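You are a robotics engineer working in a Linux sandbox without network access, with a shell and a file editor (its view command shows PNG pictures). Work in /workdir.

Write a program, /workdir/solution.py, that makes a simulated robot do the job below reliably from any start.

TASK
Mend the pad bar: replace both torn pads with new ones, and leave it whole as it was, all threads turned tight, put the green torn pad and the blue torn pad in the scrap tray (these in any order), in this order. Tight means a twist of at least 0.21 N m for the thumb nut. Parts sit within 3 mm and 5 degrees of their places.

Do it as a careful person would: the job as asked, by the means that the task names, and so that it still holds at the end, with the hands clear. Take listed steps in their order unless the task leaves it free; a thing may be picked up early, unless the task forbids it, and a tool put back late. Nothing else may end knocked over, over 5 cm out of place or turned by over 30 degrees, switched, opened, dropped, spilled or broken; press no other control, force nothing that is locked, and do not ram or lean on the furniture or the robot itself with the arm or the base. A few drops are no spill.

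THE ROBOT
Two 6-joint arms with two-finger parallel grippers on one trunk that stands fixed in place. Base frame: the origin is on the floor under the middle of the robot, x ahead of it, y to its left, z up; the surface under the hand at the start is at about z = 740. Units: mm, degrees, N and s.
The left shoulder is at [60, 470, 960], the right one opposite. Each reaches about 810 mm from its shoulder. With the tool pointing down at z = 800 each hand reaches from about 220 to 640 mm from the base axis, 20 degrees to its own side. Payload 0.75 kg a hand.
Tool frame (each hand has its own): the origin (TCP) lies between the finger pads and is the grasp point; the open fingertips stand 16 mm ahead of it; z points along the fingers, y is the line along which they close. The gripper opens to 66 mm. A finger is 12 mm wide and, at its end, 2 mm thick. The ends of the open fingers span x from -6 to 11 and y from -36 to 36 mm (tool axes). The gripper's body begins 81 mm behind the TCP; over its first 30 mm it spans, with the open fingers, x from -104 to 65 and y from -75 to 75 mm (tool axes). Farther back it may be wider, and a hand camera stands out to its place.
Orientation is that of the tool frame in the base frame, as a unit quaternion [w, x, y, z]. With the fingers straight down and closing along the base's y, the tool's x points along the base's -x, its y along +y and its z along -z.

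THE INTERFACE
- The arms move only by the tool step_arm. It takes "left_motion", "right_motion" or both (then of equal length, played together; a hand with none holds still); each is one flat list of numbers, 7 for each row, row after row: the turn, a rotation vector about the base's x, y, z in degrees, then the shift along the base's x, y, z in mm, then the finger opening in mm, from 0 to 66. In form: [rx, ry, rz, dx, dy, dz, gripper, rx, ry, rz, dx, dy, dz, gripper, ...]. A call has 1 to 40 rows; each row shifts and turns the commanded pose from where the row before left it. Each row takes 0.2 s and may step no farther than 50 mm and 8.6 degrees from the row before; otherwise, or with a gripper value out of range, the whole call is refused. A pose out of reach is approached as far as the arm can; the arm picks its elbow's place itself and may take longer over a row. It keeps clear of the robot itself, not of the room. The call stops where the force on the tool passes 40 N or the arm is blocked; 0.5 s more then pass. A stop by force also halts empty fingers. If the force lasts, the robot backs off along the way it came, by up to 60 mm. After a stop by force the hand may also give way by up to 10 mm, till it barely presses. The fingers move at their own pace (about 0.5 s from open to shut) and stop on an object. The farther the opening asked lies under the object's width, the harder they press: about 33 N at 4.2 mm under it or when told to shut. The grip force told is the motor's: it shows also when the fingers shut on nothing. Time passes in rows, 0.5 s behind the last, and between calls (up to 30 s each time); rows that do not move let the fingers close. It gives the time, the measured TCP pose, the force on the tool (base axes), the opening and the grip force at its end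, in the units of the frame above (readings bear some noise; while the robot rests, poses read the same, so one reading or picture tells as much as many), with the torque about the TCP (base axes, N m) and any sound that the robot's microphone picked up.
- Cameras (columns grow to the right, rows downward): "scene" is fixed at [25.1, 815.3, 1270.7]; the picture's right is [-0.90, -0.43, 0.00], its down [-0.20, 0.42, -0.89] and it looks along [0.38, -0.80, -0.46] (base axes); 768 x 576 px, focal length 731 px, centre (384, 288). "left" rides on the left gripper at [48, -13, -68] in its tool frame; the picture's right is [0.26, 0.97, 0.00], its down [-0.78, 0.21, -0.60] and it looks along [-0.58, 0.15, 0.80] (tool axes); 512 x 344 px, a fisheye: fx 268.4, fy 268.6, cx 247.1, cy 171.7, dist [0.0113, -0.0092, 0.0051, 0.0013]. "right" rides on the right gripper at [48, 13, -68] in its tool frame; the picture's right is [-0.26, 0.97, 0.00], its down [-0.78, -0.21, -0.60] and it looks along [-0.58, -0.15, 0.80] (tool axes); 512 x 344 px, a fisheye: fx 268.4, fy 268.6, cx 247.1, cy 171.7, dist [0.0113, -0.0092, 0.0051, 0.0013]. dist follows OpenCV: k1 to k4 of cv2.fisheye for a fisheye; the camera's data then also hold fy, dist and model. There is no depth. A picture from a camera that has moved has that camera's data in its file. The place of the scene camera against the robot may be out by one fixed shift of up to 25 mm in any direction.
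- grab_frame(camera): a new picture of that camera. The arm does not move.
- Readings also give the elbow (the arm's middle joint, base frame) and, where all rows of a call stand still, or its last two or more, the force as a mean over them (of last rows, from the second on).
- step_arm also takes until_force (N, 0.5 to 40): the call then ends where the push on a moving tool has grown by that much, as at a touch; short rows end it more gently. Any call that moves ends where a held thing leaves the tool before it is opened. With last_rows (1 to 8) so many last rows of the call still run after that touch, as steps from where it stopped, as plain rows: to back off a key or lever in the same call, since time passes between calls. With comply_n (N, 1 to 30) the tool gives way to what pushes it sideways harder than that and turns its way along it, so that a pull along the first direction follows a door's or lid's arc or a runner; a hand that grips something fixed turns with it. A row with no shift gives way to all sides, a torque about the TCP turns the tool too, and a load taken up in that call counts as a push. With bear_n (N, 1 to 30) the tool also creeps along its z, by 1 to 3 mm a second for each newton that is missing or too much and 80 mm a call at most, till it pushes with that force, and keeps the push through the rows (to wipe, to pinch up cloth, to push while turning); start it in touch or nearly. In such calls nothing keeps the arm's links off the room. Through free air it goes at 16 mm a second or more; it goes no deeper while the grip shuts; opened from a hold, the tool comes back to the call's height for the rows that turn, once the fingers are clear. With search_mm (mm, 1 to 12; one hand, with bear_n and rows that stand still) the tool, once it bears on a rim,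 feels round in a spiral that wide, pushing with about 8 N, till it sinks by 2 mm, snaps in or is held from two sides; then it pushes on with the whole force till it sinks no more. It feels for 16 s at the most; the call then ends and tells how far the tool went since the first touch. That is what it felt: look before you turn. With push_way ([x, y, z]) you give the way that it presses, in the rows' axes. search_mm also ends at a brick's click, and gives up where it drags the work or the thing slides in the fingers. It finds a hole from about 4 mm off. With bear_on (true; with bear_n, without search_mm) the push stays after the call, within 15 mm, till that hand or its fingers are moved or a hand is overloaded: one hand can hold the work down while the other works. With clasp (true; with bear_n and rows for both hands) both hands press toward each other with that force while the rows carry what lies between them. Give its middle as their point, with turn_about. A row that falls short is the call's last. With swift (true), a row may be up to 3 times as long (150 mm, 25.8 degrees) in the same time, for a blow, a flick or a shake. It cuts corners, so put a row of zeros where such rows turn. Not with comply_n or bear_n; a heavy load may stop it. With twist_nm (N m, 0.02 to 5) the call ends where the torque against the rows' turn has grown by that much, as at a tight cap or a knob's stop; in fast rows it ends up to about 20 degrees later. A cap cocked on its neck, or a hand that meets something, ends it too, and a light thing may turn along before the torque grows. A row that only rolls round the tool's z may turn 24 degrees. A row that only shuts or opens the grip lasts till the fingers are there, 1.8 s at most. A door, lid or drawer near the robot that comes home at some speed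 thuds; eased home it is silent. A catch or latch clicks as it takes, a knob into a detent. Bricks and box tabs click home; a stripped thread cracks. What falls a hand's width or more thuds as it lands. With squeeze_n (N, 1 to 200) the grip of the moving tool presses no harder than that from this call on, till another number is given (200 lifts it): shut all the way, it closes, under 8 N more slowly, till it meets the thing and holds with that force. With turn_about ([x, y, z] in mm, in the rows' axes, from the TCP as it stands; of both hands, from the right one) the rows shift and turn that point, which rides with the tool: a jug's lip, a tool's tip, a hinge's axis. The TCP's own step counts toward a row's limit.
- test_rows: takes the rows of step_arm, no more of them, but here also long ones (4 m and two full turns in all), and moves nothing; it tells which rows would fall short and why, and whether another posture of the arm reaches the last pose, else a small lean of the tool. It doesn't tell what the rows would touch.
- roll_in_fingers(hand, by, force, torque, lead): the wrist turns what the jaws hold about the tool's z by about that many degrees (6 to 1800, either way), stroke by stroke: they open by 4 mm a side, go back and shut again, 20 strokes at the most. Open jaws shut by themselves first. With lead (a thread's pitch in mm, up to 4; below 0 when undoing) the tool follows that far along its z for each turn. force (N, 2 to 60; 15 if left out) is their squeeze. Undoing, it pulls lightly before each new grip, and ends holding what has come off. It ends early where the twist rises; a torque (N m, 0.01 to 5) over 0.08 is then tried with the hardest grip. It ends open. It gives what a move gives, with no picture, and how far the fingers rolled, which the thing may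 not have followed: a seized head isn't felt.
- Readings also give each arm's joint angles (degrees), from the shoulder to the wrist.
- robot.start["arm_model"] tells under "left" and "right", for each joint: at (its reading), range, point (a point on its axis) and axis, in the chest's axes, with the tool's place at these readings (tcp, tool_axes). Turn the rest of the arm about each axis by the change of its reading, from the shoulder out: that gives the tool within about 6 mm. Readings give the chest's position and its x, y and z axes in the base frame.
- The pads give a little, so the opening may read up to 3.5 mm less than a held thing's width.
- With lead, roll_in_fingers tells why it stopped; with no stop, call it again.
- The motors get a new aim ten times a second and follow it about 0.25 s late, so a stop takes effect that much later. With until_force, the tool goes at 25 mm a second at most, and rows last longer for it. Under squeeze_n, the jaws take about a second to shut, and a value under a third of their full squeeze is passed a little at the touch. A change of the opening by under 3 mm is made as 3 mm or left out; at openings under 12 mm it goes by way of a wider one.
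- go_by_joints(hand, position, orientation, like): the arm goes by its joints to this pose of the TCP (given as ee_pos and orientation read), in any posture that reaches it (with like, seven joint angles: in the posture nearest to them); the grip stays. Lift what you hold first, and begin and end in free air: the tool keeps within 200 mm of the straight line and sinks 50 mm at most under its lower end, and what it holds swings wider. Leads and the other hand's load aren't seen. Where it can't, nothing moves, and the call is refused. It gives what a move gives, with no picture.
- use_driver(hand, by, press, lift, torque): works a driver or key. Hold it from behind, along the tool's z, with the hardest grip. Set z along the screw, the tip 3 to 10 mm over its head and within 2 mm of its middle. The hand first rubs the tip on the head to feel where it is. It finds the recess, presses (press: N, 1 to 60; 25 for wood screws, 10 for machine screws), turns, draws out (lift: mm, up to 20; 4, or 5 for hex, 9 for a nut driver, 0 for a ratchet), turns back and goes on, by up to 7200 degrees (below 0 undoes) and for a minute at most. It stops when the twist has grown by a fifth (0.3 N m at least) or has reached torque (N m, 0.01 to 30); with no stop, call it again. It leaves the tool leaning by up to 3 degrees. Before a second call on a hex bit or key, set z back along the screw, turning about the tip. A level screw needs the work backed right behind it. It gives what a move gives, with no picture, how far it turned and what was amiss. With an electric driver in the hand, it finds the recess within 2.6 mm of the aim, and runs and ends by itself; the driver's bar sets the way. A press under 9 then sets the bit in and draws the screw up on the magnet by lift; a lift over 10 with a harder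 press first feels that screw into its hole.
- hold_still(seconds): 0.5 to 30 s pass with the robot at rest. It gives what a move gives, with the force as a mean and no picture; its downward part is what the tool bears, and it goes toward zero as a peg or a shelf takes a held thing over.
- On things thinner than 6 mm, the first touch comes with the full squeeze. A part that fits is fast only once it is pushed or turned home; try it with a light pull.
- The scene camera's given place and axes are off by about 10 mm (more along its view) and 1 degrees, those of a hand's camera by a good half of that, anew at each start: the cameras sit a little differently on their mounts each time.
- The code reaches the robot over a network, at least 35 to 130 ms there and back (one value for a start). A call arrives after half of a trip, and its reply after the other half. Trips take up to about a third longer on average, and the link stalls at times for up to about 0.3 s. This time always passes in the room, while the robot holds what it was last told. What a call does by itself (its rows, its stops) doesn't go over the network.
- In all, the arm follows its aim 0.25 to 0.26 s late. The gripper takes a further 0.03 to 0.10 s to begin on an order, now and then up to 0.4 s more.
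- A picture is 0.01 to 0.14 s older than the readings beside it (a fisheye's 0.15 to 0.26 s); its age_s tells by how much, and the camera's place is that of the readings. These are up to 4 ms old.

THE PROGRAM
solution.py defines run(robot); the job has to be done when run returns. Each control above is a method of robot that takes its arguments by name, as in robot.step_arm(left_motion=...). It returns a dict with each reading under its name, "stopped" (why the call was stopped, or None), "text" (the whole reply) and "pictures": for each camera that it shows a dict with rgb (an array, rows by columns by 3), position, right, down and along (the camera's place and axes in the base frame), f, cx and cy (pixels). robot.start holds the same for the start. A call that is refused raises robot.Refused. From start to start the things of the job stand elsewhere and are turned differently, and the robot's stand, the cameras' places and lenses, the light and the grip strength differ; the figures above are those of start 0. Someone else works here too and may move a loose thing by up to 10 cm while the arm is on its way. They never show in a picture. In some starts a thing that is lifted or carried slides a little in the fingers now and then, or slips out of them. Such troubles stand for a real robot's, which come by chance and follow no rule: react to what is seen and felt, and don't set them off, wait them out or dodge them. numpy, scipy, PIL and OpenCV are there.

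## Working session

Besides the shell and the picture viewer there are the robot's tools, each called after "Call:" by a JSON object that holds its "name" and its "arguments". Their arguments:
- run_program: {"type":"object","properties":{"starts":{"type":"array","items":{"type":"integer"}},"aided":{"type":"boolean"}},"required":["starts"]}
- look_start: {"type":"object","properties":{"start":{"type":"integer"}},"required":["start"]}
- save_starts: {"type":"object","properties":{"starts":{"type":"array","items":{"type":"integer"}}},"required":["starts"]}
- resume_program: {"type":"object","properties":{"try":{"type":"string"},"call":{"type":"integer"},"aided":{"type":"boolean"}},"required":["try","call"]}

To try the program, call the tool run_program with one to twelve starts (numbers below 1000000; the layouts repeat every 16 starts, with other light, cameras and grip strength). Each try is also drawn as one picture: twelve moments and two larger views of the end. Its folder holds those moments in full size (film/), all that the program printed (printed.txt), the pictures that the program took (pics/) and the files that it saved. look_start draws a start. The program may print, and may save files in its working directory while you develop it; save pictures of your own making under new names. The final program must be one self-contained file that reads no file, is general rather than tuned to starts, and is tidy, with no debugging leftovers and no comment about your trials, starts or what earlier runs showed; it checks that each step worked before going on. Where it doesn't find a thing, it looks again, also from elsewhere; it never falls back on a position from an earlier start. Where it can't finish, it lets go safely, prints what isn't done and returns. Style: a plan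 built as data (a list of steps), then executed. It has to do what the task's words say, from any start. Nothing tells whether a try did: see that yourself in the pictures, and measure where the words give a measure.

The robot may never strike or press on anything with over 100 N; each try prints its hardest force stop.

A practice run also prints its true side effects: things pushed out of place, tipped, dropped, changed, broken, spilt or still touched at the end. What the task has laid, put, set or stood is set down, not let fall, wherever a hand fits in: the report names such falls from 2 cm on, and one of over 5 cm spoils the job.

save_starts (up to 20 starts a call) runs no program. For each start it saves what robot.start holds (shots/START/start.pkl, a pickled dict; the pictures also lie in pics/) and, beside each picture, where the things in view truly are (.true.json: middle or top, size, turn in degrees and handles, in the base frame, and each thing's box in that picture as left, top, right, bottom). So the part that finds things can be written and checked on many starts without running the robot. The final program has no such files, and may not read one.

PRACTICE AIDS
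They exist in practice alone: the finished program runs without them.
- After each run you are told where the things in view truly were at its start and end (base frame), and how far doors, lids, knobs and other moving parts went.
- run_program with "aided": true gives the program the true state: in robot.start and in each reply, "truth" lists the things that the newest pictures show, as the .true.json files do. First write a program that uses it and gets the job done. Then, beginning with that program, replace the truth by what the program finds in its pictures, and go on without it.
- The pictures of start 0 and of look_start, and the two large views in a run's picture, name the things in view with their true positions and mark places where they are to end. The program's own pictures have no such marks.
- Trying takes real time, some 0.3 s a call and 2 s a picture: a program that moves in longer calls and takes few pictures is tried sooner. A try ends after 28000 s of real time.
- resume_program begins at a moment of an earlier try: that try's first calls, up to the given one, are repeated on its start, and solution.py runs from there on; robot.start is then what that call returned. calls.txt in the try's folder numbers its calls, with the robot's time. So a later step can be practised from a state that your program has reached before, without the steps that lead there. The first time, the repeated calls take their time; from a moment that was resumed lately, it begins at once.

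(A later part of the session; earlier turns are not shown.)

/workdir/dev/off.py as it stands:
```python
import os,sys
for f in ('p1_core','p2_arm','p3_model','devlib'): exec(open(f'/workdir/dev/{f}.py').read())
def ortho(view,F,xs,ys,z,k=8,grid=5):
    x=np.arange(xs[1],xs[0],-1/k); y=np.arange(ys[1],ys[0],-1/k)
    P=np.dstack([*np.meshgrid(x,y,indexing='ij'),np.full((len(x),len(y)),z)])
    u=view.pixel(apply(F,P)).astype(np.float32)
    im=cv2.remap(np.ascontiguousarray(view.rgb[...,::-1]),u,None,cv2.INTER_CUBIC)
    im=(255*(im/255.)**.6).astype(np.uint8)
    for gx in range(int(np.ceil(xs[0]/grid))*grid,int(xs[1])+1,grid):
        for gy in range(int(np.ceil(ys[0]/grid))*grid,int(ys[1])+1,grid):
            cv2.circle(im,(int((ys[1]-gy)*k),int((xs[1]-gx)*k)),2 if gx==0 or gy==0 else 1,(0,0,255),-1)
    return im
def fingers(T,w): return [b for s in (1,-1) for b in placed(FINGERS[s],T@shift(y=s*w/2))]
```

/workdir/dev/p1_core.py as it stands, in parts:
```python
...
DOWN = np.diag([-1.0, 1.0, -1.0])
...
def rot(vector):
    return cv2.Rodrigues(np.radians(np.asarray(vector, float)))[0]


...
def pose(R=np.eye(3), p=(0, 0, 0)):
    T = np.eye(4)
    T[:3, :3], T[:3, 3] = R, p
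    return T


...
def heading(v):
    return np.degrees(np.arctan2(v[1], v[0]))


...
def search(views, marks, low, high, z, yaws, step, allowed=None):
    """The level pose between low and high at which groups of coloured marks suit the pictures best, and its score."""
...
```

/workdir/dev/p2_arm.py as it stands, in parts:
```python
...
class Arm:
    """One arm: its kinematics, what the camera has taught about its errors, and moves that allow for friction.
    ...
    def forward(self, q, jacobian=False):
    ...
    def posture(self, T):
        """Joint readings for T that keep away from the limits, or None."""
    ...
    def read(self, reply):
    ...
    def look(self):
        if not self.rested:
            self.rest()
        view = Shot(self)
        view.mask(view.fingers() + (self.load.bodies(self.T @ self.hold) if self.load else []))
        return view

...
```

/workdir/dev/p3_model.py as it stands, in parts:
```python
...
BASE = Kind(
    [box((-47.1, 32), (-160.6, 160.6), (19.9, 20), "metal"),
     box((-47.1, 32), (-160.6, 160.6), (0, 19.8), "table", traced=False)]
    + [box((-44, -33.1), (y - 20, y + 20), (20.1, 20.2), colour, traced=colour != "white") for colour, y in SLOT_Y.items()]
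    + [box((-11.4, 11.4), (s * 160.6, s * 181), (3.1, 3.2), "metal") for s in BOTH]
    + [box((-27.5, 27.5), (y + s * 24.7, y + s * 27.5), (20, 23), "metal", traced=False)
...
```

Call:
{"name": "run_program", "arguments": {"starts": [16,17,18,19,20,21,22,23], "aided": true}}

```text
start 16: the program ran to its end; ended at 84 s after 73 calls; force stops 0; side effects: none; picture: runs/017_start16/film.png
truly, at the start (base frame, mm): silicone pad middle [280.0, 40.0, 763.0], turned 159.0 degrees; silicone pad middle [435.0, 232.0, 783.0], turned -90.0 degrees; silicone pad middle [435.0, 168.0, 783.0], turned -90.0 degrees; silicone pad middle [365.0, -190.0, 763.0], turned 163.0 degrees; clamp plate middle [435.0, 200.0, 776.0], turned -90.0 degrees; steel spacer middle [435.0, 342.0, 792.0], turned -90.0 degrees; steel spacer middle [435.0, 58.0, 792.0], turned -90.0 degrees; thumb nut middle [435.0, 342.0, 813.0], turned -90.0 degrees; thumb nut middle [435.0, 58.0, 813.0], turned -90.0 degrees; torn pad middle [435.0, 296.0, 783.0], turned -90.0 degrees; torn pad middle [435.0, 104.0, 783.0], turned -90.0 degrees; scrap tray top [510.0, -125.0, 744.0], turned -90.0 degrees; pad bar leaflet middle [668.0, 259.0, 873.0], turned -86.0 degrees; scrap tray middle [510.0, -125.0, 755.0], turned -90.0 degrees
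truly, at the end (base frame, mm): silicone pad middle [280.0, 40.0, 763.0], turned 159.0 degrees; silicone pad middle [435.0, 232.0, 783.0], turned -90.0 degrees; silicone pad middle [435.0, 168.0, 783.0], turned -90.0 degrees; silicone pad middle [365.0, -190.0, 763.0], turned 163.0 degrees; clamp plate middle [435.0, 200.0, 776.0], turned -90.0 degrees; steel spacer middle [435.0, 342.0, 792.0], turned -90.0 degrees; steel spacer middle [435.0, 58.0, 792.0], turned -90.0 degrees; thumb nut middle [435.0, 342.0, 813.0], turned -90.0 degrees; thumb nut middle [435.0, 58.0, 813.0], turned -90.0 degrees; torn pad middle [435.0, 296.0, 783.0], turned -90.0 degrees; torn pad middle [435.0, 104.0, 783.0], turned -90.0 degrees; scrap tray top [510.0, -125.0, 744.0], turned -90.0 degrees; scrap tray middle [510.0, -125.0, 755.0], turned -90.0 degrees; pad bar leaflet middle [668.0, 259.0, 873.0], turned -86.0 degrees
True
True

start 17: the program ran to its end; ended at 77 s after 73 calls; force stops 0; side effects: none; picture: runs/017_start17/film.png
truly, at the start (base frame, mm): silicone pad middle [594.0, 130.0, 763.0], turned 72.0 degrees; silicone pad middle [485.0, 232.0, 783.0], turned -90.0 degrees; silicone pad middle [485.0, 168.0, 783.0], turned -90.0 degrees; silicone pad middle [407.0, 136.0, 763.0], turned 85.0 degrees; clamp plate middle [485.0, 200.0, 776.0], turned -90.0 degrees; steel spacer middle [485.0, 342.0, 792.0], turned -90.0 degrees; steel spacer middle [485.0, 58.0, 792.0], turned -90.0 degrees; thumb nut middle [485.0, 342.0, 813.0], turned -90.0 degrees; thumb nut middle [485.0, 58.0, 813.0], turned -90.0 degrees; torn pad middle [485.0, 296.0, 783.0], turned -90.0 degrees; torn pad middle [485.0, 104.0, 783.0], turned -90.0 degrees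; scrap tray top [422.0, -204.0, 744.0], turned -149.0 degrees; scrap tray middle [422.0, -204.0, 755.0], turned -149.0 degrees
truly, at the end (base frame, mm): silicone pad middle [594.0, 130.0, 763.0], turned 72.0 degrees; silicone pad middle [485.0, 232.0, 783.0], turned -90.0 degrees; silicone pad middle [485.0, 168.0, 783.0], turned -90.0 degrees; silicone pad middle [407.0, 136.0, 763.0], turned 85.0 degrees; clamp plate middle [485.0, 200.0, 776.0], turned -90.0 degrees; steel spacer middle [485.0, 342.0, 792.0], turned -90.0 degrees; steel spacer middle [485.0, 58.0, 792.0], turned -90.0 degrees; thumb nut middle [485.0, 342.0, 813.0], turned -90.0 degrees; thumb nut middle [485.0, 58.0, 813.0], turned -90.0 degrees; torn pad middle [485.0, 296.0, 783.0], turned -90.0 degrees; torn pad middle [485.0, 104.0, 783.0], turned -90.0 degrees; scrap tray top [422.0, -204.0, 744.0], turned -149.0 degrees; scrap tray middle [422.0, -204.0, 755.0], turned -149.0 degrees
True
True

start 18: the program ran to its end; ended at 78 s after 73 calls; force stops 0; side effects: none; picture: runs/017_start18/film.png
truly, at the start (base frame, mm): silicone pad middle [377.0, 39.0, 763.0], turned -57.0 degrees; silicone pad middle [485.0, 82.0, 783.0], turned -90.0 degrees; silicone pad middle [485.0, 18.0, 783.0], turned -90.0 degrees; silicone pad middle [315.0, -82.0, 763.0], turned -107.0 degrees; clamp plate middle [485.0, 50.0, 776.0], turned -90.0 degrees; steel spacer middle [485.0, 192.0, 792.0], turned -90.0 degrees; steel spacer middle [485.0, -92.0, 792.0], turned -90.0 degrees; thumb nut middle [485.0, 192.0, 813.0], turned -90.0 degrees; thumb nut middle [485.0, -92.0, 813.0], turned -90.0 degrees; torn pad middle [485.0, 146.0, 783.0], turned -90.0 degrees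; torn pad middle [485.0, -46.0, 783.0], turned -90.0 degrees; scrap tray top [452.0, -359.0, 744.0], turned -96.0 degrees
truly, at the end (base frame, mm): silicone pad middle [377.0, 39.0, 763.0], turned -57.0 degrees; silicone pad middle [485.0, 82.0, 783.0], turned -90.0 degrees; silicone pad middle [485.0, 18.0, 783.0], turned -90.0 degrees; silicone pad middle [315.0, -82.0, 763.0], turned -107.0 degrees; clamp plate middle [485.0, 50.0, 776.0], turned -90.0 degrees; steel spacer middle [485.0, 192.0, 792.0], turned -90.0 degrees; steel spacer middle [485.0, -92.0, 792.0], turned -90.0 degrees; thumb nut middle [485.0, 192.0, 813.0], turned -90.0 degrees; thumb nut middle [485.0, -92.0, 813.0], turned -90.0 degrees; torn pad middle [485.0, 146.0, 783.0], turned -90.0 degrees; torn pad middle [485.0, -46.0, 783.0], turned -90.0 degrees; scrap tray top [452.0, -359.0, 744.0], turned -96.0 degrees; scrap tray middle [452.0, -359.0, 755.0], turned -96.0 degrees
True
True

start 19: the program ran to its end; ended at 83 s after 73 calls; force stops 0; side effects: none; picture: runs/017_start19/film.png
truly, at the start (base frame, mm): silicone pad middle [418.0, -76.0, 763.0], turned -32.0 degrees; silicone pad middle [485.0, 232.0, 783.0], turned -90.0 degrees; silicone pad middle [485.0, 168.0, 783.0], turned -90.0 degrees; silicone pad middle [440.0, -233.0, 763.0], turned 130.0 degrees; clamp plate middle [485.0, 200.0, 776.0], turned -90.0 degrees; steel spacer middle [485.0, 342.0, 792.0], turned -90.0 degrees; steel spacer middle [485.0, 58.0, 792.0], turned -90.0 degrees; thumb nut middle [485.0, 342.0, 813.0], turned -90.0 degrees; thumb nut middle [485.0, 58.0, 813.0], turned -90.0 degrees; torn pad middle [485.0, 296.0, 783.0], turned -90.0 degrees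; torn pad middle [485.0, 104.0, 783.0], turned -90.0 degrees; scrap tray top [560.0, -125.0, 744.0], turned -90.0 degrees; pad bar leaflet middle [690.0, 265.0, 873.0], turned -88.0 degrees; scrap tray middle [560.0, -125.0, 755.0], turned -90.0 degrees
truly, at the end (base frame, mm): silicone pad middle [418.0, -76.0, 763.0], turned -32.0 degrees; silicone pad middle [485.0, 232.0, 783.0], turned -90.0 degrees; silicone pad middle [485.0, 168.0, 783.0], turned -90.0 degrees; silicone pad middle [440.0, -233.0, 763.0], turned 130.0 degrees; clamp plate middle [485.0, 200.0, 776.0], turned -90.0 degrees; steel spacer middle [485.0, 342.0, 792.0], turned -90.0 degrees; steel spacer middle [485.0, 58.0, 792.0], turned -90.0 degrees; thumb nut middle [485.0, 342.0, 813.0], turned -90.0 degrees; thumb nut middle [485.0, 58.0, 813.0], turned -90.0 degrees; torn pad middle [485.0, 296.0, 783.0], turned -90.0 degrees; torn pad middle [485.0, 104.0, 783.0], turned -90.0 degrees; scrap tray top [560.0, -125.0, 744.0], turned -90.0 degrees
True
True

start 20: the program ran to its end; ended at 77 s after 73 calls; force stops 0; side effects: none; picture: runs/017_start20/film.png
truly, at the start (base frame, mm): silicone pad middle [329.0, -63.0, 763.0], turned 80.0 degrees; silicone pad middle [435.0, 82.0, 783.0], turned -90.0 degrees; silicone pad middle [435.0, 18.0, 783.0], turned -90.0 degrees; silicone pad middle [555.0, -112.0, 763.0], turned -47.0 degrees; clamp plate middle [435.0, 50.0, 776.0], turned -90.0 degrees; steel spacer middle [435.0, 192.0, 792.0], turned -90.0 degrees; steel spacer middle [435.0, -92.0, 792.0], turned -90.0 degrees; thumb nut middle [435.0, 192.0, 813.0], turned -90.0 degrees; thumb nut middle [435.0, -92.0, 813.0], turned -90.0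 degrees; torn pad middle [435.0, 146.0, 783.0], turned -90.0 degrees; torn pad middle [435.0, -46.0, 783.0], turned -90.0 degrees; scrap tray top [418.0, -342.0, 744.0], turned 105.0 degrees; scrap tray middle [418.0, -342.0, 755.0], turned 105.0 degrees; pad bar leaflet middle [650.0, 185.0, 873.0], turned -73.0 degrees
truly, at the end (base frame, mm): silicone pad middle [329.0, -63.0, 763.0], turned 80.0 degrees; silicone pad middle [435.0, 82.0, 783.0], turned -90.0 degrees; silicone pad middle [435.0, 18.0, 783.0], turned -90.0 degrees; silicone pad middle [555.0, -112.0, 763.0], turned -47.0 degrees; clamp plate middle [435.0, 50.0, 776.0], turned -90.0 degrees; steel spacer middle [435.0, 192.0, 792.0], turned -90.0 degrees; steel spacer middle [435.0, -92.0, 792.0], turned -90.0 degrees; thumb nut middle [435.0, 192.0, 813.0], turned -90.0 degrees; thumb nut middle [435.0, -92.0, 813.0], turned -90.0 degrees; torn pad middle [435.0, 146.0, 783.0], turned -90.0 degrees; torn pad middle [435.0, -46.0, 783.0], turned -90.0 degrees; scrap tray top [418.0, -342.0, 744.0], turned 105.0 degrees; scrap tray middle [418.0, -342.0, 755.0], turned 105.0 degrees
True
True

start 21: the program ran to its end; ended at 77 s after 73 calls; force stops 0; side effects: none; picture: runs/017_start21/film.png
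truly, at the start (base frame, mm): silicone pad middle [339.0, 184.0, 763.0], turned -72.0 degrees; silicone pad middle [435.0, 132.0, 783.0], turned -90.0 degrees; silicone pad middle [435.0, 68.0, 783.0], turned -90.0 degrees; silicone pad middle [310.0, -348.0, 763.0], turned -50.0 degrees; clamp plate middle [435.0, 100.0, 776.0], turned -90.0 degrees; steel spacer middle [435.0, 242.0, 792.0], turned -90.0 degrees; steel spacer middle [435.0, -42.0, 792.0], turned -90.0 degrees; thumb nut middle [435.0, 242.0, 813.0], turned -90.0 degrees; thumb nut middle [435.0, -42.0, 813.0], turned -90.0 degrees; torn pad middle [435.0, 196.0, 783.0], turned -90.0 degrees; torn pad middle [435.0, 4.0, 783.0], turned -90.0 degrees; scrap tray top [510.0, -225.0, 744.0], turned -90.0 degrees; scrap tray middle [510.0, -225.0, 755.0], turned -90.0 degrees; pad bar leaflet middle [606.0, 173.0, 873.0], turned -92.0 degrees
truly, at the end (base frame, mm): silicone pad middle [339.0, 184.0, 763.0], turned -72.0 degrees; silicone pad middle [435.0, 132.0, 783.0], turned -90.0 degrees; silicone pad middle [435.0, 68.0, 783.0], turned -90.0 degrees; silicone pad middle [310.0, -348.0, 763.0], turned -50.0 degrees; clamp plate middle [435.0, 100.0, 776.0], turned -90.0 degrees; steel spacer middle [435.0, 242.0, 792.0], turned -90.0 degrees; steel spacer middle [435.0, -42.0, 792.0], turned -90.0 degrees; thumb nut middle [435.0, 242.0, 813.0], turned -90.0 degrees; thumb nut middle [435.0, -42.0, 813.0], turned -90.0 degrees; torn pad middle [435.0, 196.0, 783.0], turned -90.0 degrees; torn pad middle [435.0, 4.0, 783.0], turned -90.0 degrees; scrap tray top [510.0, -225.0, 744.0], turned -90.0 degrees; scrap tray middle [510.0, -225.0, 755.0], turned -90.0 degrees; pad bar leaflet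 middle [606.0, 173.0, 873.0], turned -92.0 degrees
True
True

start 22: the program ran to its end; ended at 77 s after 73 calls; force stops 0; side effects: none; picture: runs/017_start22/film.png
truly, at the start (base frame, mm): silicone pad middle [230.0, -100.0, 763.0], turned 135.0 degrees; silicone pad middle [335.0, 182.0, 783.0], turned -90.0 degrees; silicone pad middle [335.0, 118.0, 783.0], turned -90.0 degrees; silicone pad middle [439.0, 152.0, 763.0], turned -63.0 degrees; clamp plate middle [335.0, 150.0, 776.0], turned -90.0 degrees; steel spacer middle [335.0, 292.0, 792.0], turned -90.0 degrees; steel spacer middle [335.0, 8.0, 792.0], turned -90.0 degrees; thumb nut middle [335.0, 292.0, 813.0], turned -90.0 degrees; thumb nut middle [335.0, 8.0, 813.0], turned -90.0 degrees; torn pad middle [335.0, 246.0, 783.0], turned -90.0 degrees; torn pad middle [335.0, 54.0, 783.0], turned -90.0 degrees; scrap tray top [326.0, -260.0, 744.0], turned -157.0 degrees; pad bar leaflet middle [597.0, 158.0, 873.0], turned -88.0 degrees; scrap tray middle [326.0, -260.0, 755.0], turned -157.0 degrees
truly, at the end (base frame, mm): silicone pad middle [230.0, -100.0, 763.0], turned 135.0 degrees; silicone pad middle [335.0, 182.0, 783.0], turned -90.0 degrees; silicone pad middle [335.0, 118.0, 783.0], turned -90.0 degrees; silicone pad middle [439.0, 152.0, 763.0], turned -63.0 degrees; clamp plate middle [335.0, 150.0, 776.0], turned -90.0 degrees; steel spacer middle [335.0, 292.0, 792.0], turned -90.0 degrees; steel spacer middle [335.0, 8.0, 792.0], turned -90.0 degrees; thumb nut middle [335.0, 292.0, 813.0], turned -90.0 degrees; thumb nut middle [335.0, 8.0, 813.0], turned -90.0 degrees; torn pad middle [335.0, 246.0, 783.0], turned -90.0 degrees;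 torn pad middle [335.0, 54.0, 783.0], turned -90.0 degrees; scrap tray top [326.0, -260.0, 744.0], turned -157.0 degrees; scrap tray middle [326.0, -260.0, 755.0], turned -157.0 degrees; pad bar leaflet middle [597.0, 158.0, 873.0], turned -88.0 degrees
True
True

start 23: the program ran to its end; ended at 81 s after 73 calls; force stops 0; side effects: none; picture: runs/017_start23/film.png
truly, at the start (base frame, mm): silicone pad middle [329.0, -267.0, 763.0], turned 145.0 degrees; silicone pad middle [385.0, 182.0, 783.0], turned -90.0 degrees; silicone pad middle [385.0, 118.0, 783.0], turned -90.0 degrees; silicone pad middle [303.0, 79.0, 763.0], turned -158.0 degrees; clamp plate middle [385.0, 150.0, 776.0], turned -90.0 degrees; steel spacer middle [385.0, 292.0, 792.0], turned -90.0 degrees; steel spacer middle [385.0, 8.0, 792.0], turned -90.0 degrees; thumb nut middle [385.0, 292.0, 813.0], turned -90.0 degrees; thumb nut middle [385.0, 8.0, 813.0], turned -90.0 degrees; torn pad middle [385.0, 246.0, 783.0], turned -90.0 degrees; torn pad middle [385.0, 54.0, 783.0], turned -90.0 degrees; scrap tray top [460.0, -175.0, 744.0], turned -90.0 degrees; pad bar leaflet middle [595.0, 259.0, 873.0], turned -87.0 degrees; scrap tray middle [460.0, -175.0, 755.0], turned -90.0 degrees
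truly, at the end (base frame, mm): silicone pad middle [329.0, -267.0, 763.0], turned 145.0 degrees; silicone pad middle [385.0, 182.0, 783.0], turned -90.0 degrees; silicone pad middle [385.0, 118.0, 783.0], turned -90.0 degrees; silicone pad middle [303.0, 79.0, 763.0], turned -158.0 degrees; clamp plate middle [385.0, 150.0, 776.0], turned -90.0 degrees; steel spacer middle [385.0, 292.0, 792.0], turned -90.0 degrees; steel spacer middle [385.0, 8.0, 792.0], turned -90.0 degrees; thumb nut middle [385.0, 292.0, 813.0], turned -90.0 degrees; thumb nut middle [385.0, 8.0, 813.0], turned -90.0 degrees; torn pad middle [385.0, 246.0, 783.0], turned -90.0 degrees; torn pad middle [385.0, 54.0, 783.0], turned -90.0 degrees; scrap tray top [460.0, -175.0, 744.0], turned -90.0 degrees; scrap tray middle [460.0, -175.0, 755.0], turned -90.0 degrees; pad bar leaflet middle [595.0, 259.0, 873.0], turned -87.0 degrees
True
True
```

```bash
cd /workdir/dev; cat > sv0.py <<'E'
exec(open('/workdir/dev/off.py').read())
class Fake:
    def grab_frame(s,camera): return {'pictures':{camera:s.pic}}
def load(n,run='017'):
    st,log=pickle.load(open(f'/workdir/runs/{run}_start{n}/log.pkl','rb'))
    r=Fake(); r.start=st; arms={s:Arm(r,s) for s in ('left','right')}; views={s:[] for s in arms}
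    for side,pic,q,w,mount in log:
        a=arms[side]; a.q,a.width,a.mount=q,w,mount; r.pic=pic; views[side].append(a.look())
    return st,arms,views
if __name__=='__main__':
    n=int(sys.argv[1]); st,arms,views=load(n)
    ims=[v.rgb[...,::-1] for v in views['left']+views['right']]
    ims+= [ims[0]*0]
    cv2.imwrite('/tmp/m.png',cv2.resize(np.vstack([np.hstack(ims[i:i+4]) for i in range(0,16,4)]),None,fx=.75,fy=.75,interpolation=cv2.INTER_AREA))
E
python3 sv0.py 17
```

```text
(no output)
```

View /tmp/m.png

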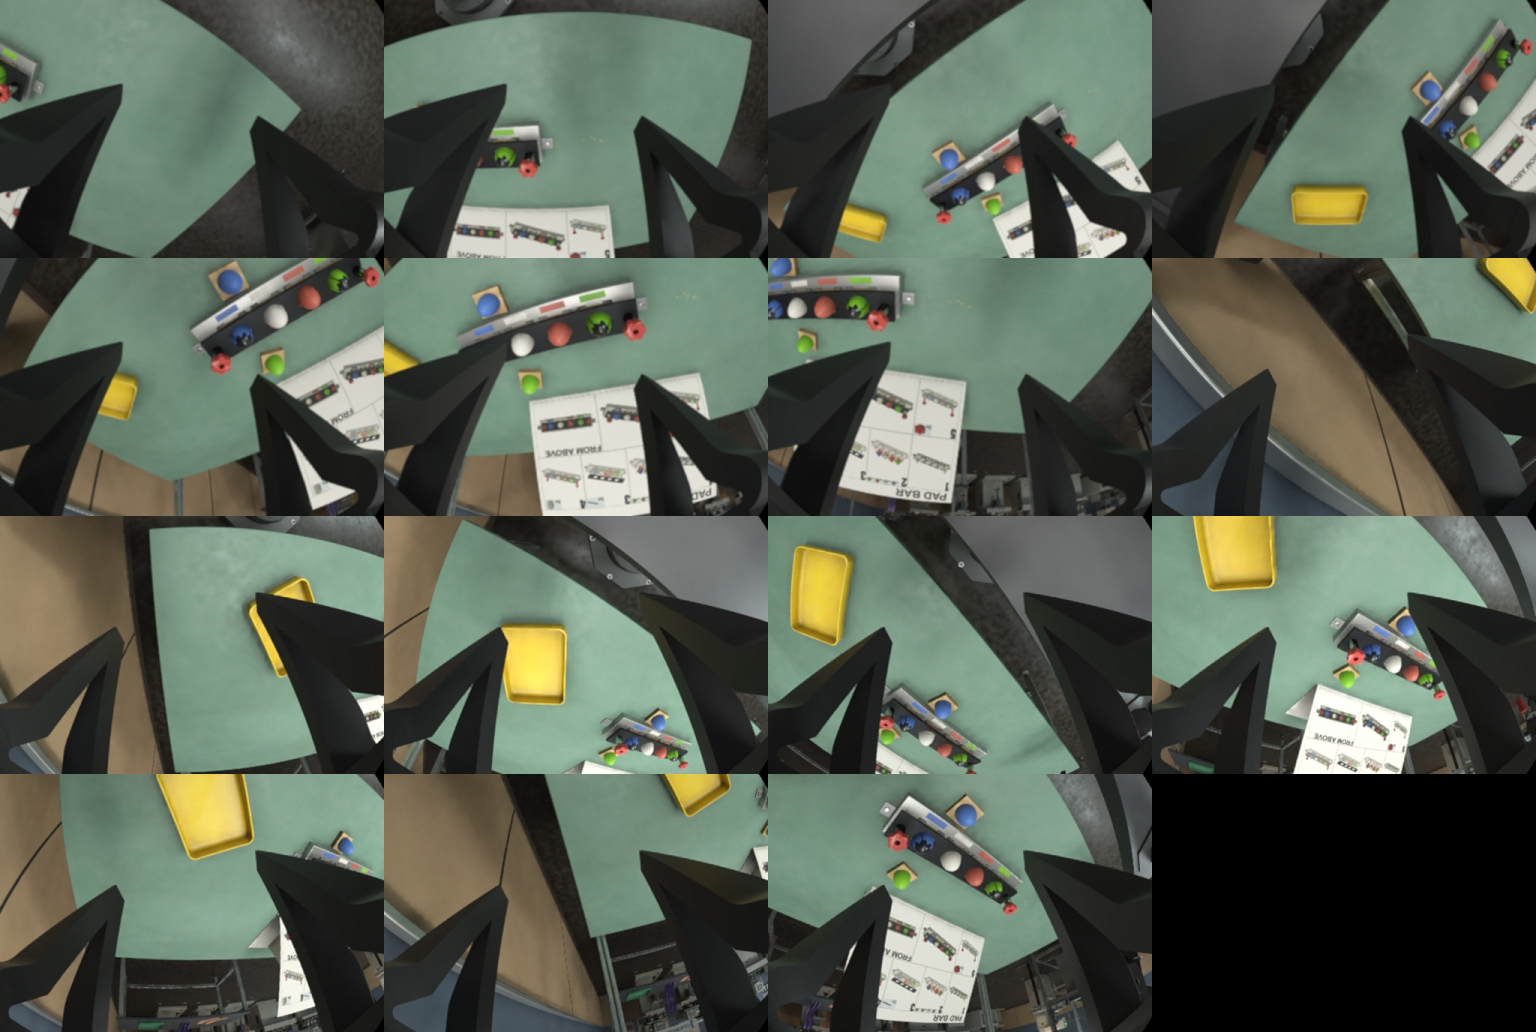

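```bash
cd /workdir/dev; cat > sv1.py <<'E'
exec(open('/workdir/dev/sv0.py').read().split("if __name__")[0])
for n in range(16,24):
    st,arms,views=load(n); bar=np.array([t for t in st['truth'] if t['name']=='clamp plate'][0]['centre'])
    print(n,bar)
    for side in arms:
        out=[]
        t0=time.time()
        for v in views[side][1:]:
            T,s=search([v],BASE.marks,(250,-150),(650,350),740,range(-24,25,3),4)
            out.append('%.2f(%d,%d,%d)'%(s,*(T[:2,3]-bar[:2]),heading(T[:3,0])))
        print(' ',side,' '.join(out),'%.1fs'%(time.time()-t0))
E
python3 sv1.py
```

```text
16 [435. 200. 776.]
  left 0.35(171,62,-3) 0.57(31,-2,-3) 0.54(63,6,-6) 0.64(31,10,-3) 0.64(11,26,-9) 0.48(-17,50,-6) 0.3s
  right 0.25(-45,-346,3) 0.50(3,-2,-3) 0.66(-21,-18,-3) 0.38(-1,-6,-6) 0.27(211,-162,21) 0.24(-61,-342,0) 0.66(-13,-2,0) 0.3s
17 [485. 200. 776.]
  left 0.32(161,2,-18) 0.59(-27,2,3) 0.61(-27,-6,0) 0.63(-15,2,0) 0.61(-11,-6,0) 0.59(5,-14,3) 0.2s
  right 0.25(-223,-218,-21) 0.53(-27,-46,3) 0.56(5,-10,-3) 0.55(-11,-22,3) 0.30(-83,-82,18) 0.29(73,-186,18) 0.62(-3,-26,3) 0.3s
18 [485.  50. 776.]
  left 0.29(125,140,24) 0.65(-3,-12,-3) 0.41(9,-8,-3) 0.69(5,0,-3) 0.36(-55,32,-6) 0.36(105,136,3) 0.2s
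  right 0.26(-235,-44,-21) 0.65(-3,8,0) 0.44(-51,8,-21) 0.65(-3,8,0) 0.35(153,-132,-21) 0.32(17,-4,-9) 0.61(-3,8,3) 0.3s
19 [485. 200. 776.]
  left 0.35(133,54,-24) 0.57(-11,14,3) 0.55(9,22,-3) 0.64(-3,14,0) 0.60(-11,10,-3) 0.58(-15,10,0) 0.2s
  right 0.25(-119,-346,9) 0.51(-19,54,0) 0.60(-23,42,0) 0.51(-15,34,3) 0.25(-39,-134,24) 0.24(-111,-330,-3) 0.63(-11,26,3) 0.3s
20 [435.  50. 776.]
  left 0.30(123,260,12) 0.67(-17,0,3) 0.56(-21,0,0) 0.68(-9,0,0) 0.43(-17,4,-3) 0.32(3,0,3) 0.2s
  right 0.25(-65,-200,3) 0.62(-5,20,-3) 0.61(-21,4,-3) 0.57(-5,8,-3) 0.36(-5,12,0) 0.25(31,-44,-24) 0.64(-13,8,0) 0.2s
21 [435. 100. 776.]
  left 0.32(139,82,6) 0.63(7,26,3) 0.43(3,26,3) 0.66(-5,10,3) 0.39(-25,14,-14) 0.38(19,10,6) 0.2s
  right 0.25(-57,-250,0) 0.62(-5,-6,-3) 0.61(-9,-6,-3) 0.57(-5,-6,0) 0.37(-45,-46,3) 0.34(95,-74,9) 0.66(-1,-2,0) 0.3s
22 [335. 150. 776.]
  left 0.38(-41,-16,-12) 0.65(-17,-4,3) 0.58(-25,4,3) 0.38(191,-4,-12) 0.46(-13,-20,3) 0.38(187,72,9) 0.2s
  right 0.25(-17,-60,-3) 0.39(211,-164,-21) 0.68(-5,16,3) 0.48(-9,0,3) 0.51(-9,-16,0) 0.40(259,-172,-24) 0.66(-1,12,3) 0.3s
23 [385. 150. 776.]
  left 0.36(173,116,24) 0.62(9,4,0) 0.60(13,0,0) 0.54(5,0,0) 0.60(5,4,0) 0.40(173,80,-12) 0.2s
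  right 0.25(-15,-300,-6) 0.58(21,-28,-3) 0.62(21,-4,-3) 0.52(17,-8,-3) 0.36(17,-28,-3) 0.29(157,-156,24) 0.65(9,-4,-3) 0.2s
```

```bash
cd /workdir/dev; python3 - <<'E'
exec(open('/workdir/dev/sv0.py').read().split("if __name__")[0])
st,arms,views=load(16)
for a in arms.values():
    print(a.side,a.q0,a.limits.T); print(a.axes.T); print(a.points.T)
    T,J=a.forward(np.array([0,20,80,0,80,0.]),True); print(T,J)
    print(a.posture(pose(rot(Y*15)@DOWN,(270,430*a.outward,900))))
E
```

```text
left [11.45  3.3  84.18  0.04 93.75 11.31] [[-175. -104.    2. -175. -105. -175.]
 [ 175.   70.  178.  175.  126.  175.]]
[[ 0.    0.2   0.2  -0.98  0.2   0.02]
 [ 0.    0.98  0.98  0.2   0.98 -0.  ]
 [-1.    0.    0.   -0.04 -0.    1.  ]]
[[  60.    60.   135.2  331.   428.9  426.7]
 [ 470.   470.   454.8  415.1  395.2  395.6]
 [ 912.   960.  1256.1 1264.9 1269.3 1164.6]]
[[ -1.    -0.     0.   514.12]
 [ -0.     1.     0.   470.  ]
 [ -0.     0.    -1.   969.74]
 [  0.     0.     0.     1.  ]] [[ 0.    0.17 -4.4  -0.   -3.49 -0.  ]
 [-7.93 -0.    0.   -3.43  0.    0.  ]
 [ 0.   -7.93 -5.16 -0.   -0.    0.  ]
 [ 0.    0.    0.   -0.98  0.   -0.  ]
 [ 0.    1.    1.    0.    1.   -0.  ]
 [-1.    0.   -0.    0.17  0.    1.  ]]
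[  8.69  -7.61 132.68   2.4   69.83   7.53]
right [ 63.15  34.53  39.43   0.14 107.48  62.67] [[-175. -104.    2. -175. -105. -175.]
 [ 175.   70.  178.  175.  126.  175.]]
[[ 0.   -0.89 -0.89  0.43 -0.89 -0.01]
 [ 0.    0.45  0.45  0.86  0.45 -0.02]
 [ 1.    0.    0.    0.28  0.   -1.  ]]
[[  60.    60.   159.   245.8  289.2  287.8]
 [-470.  -470.  -274.5 -103.   -17.3  -19.5]
 [ 911.9  960.  1173.4 1228.6 1256.3 1151.6]]
[[  -1.      0.      0.    514.1 ]
 [   0.      1.      0.   -470.08]
 [  -0.      0.     -1.    969.72]
 [   0.      0.      0.      1.  ]] [[ 0.    0.17 -4.4  -0.   -3.49 -0.  ]
 [ 7.93 -0.    0.    3.43  0.   -0.  ]
 [-0.   -7.93 -5.16 -0.   -0.    0.  ]
 [ 0.    0.    0.    0.98  0.   -0.  ]
 [ 0.    1.    1.   -0.    1.   -0.  ]
 [ 1.    0.   -0.   -0.17 -0.   -1.  ]]
[  8.7   -7.62 132.69   2.4   69.82   7.53]
```

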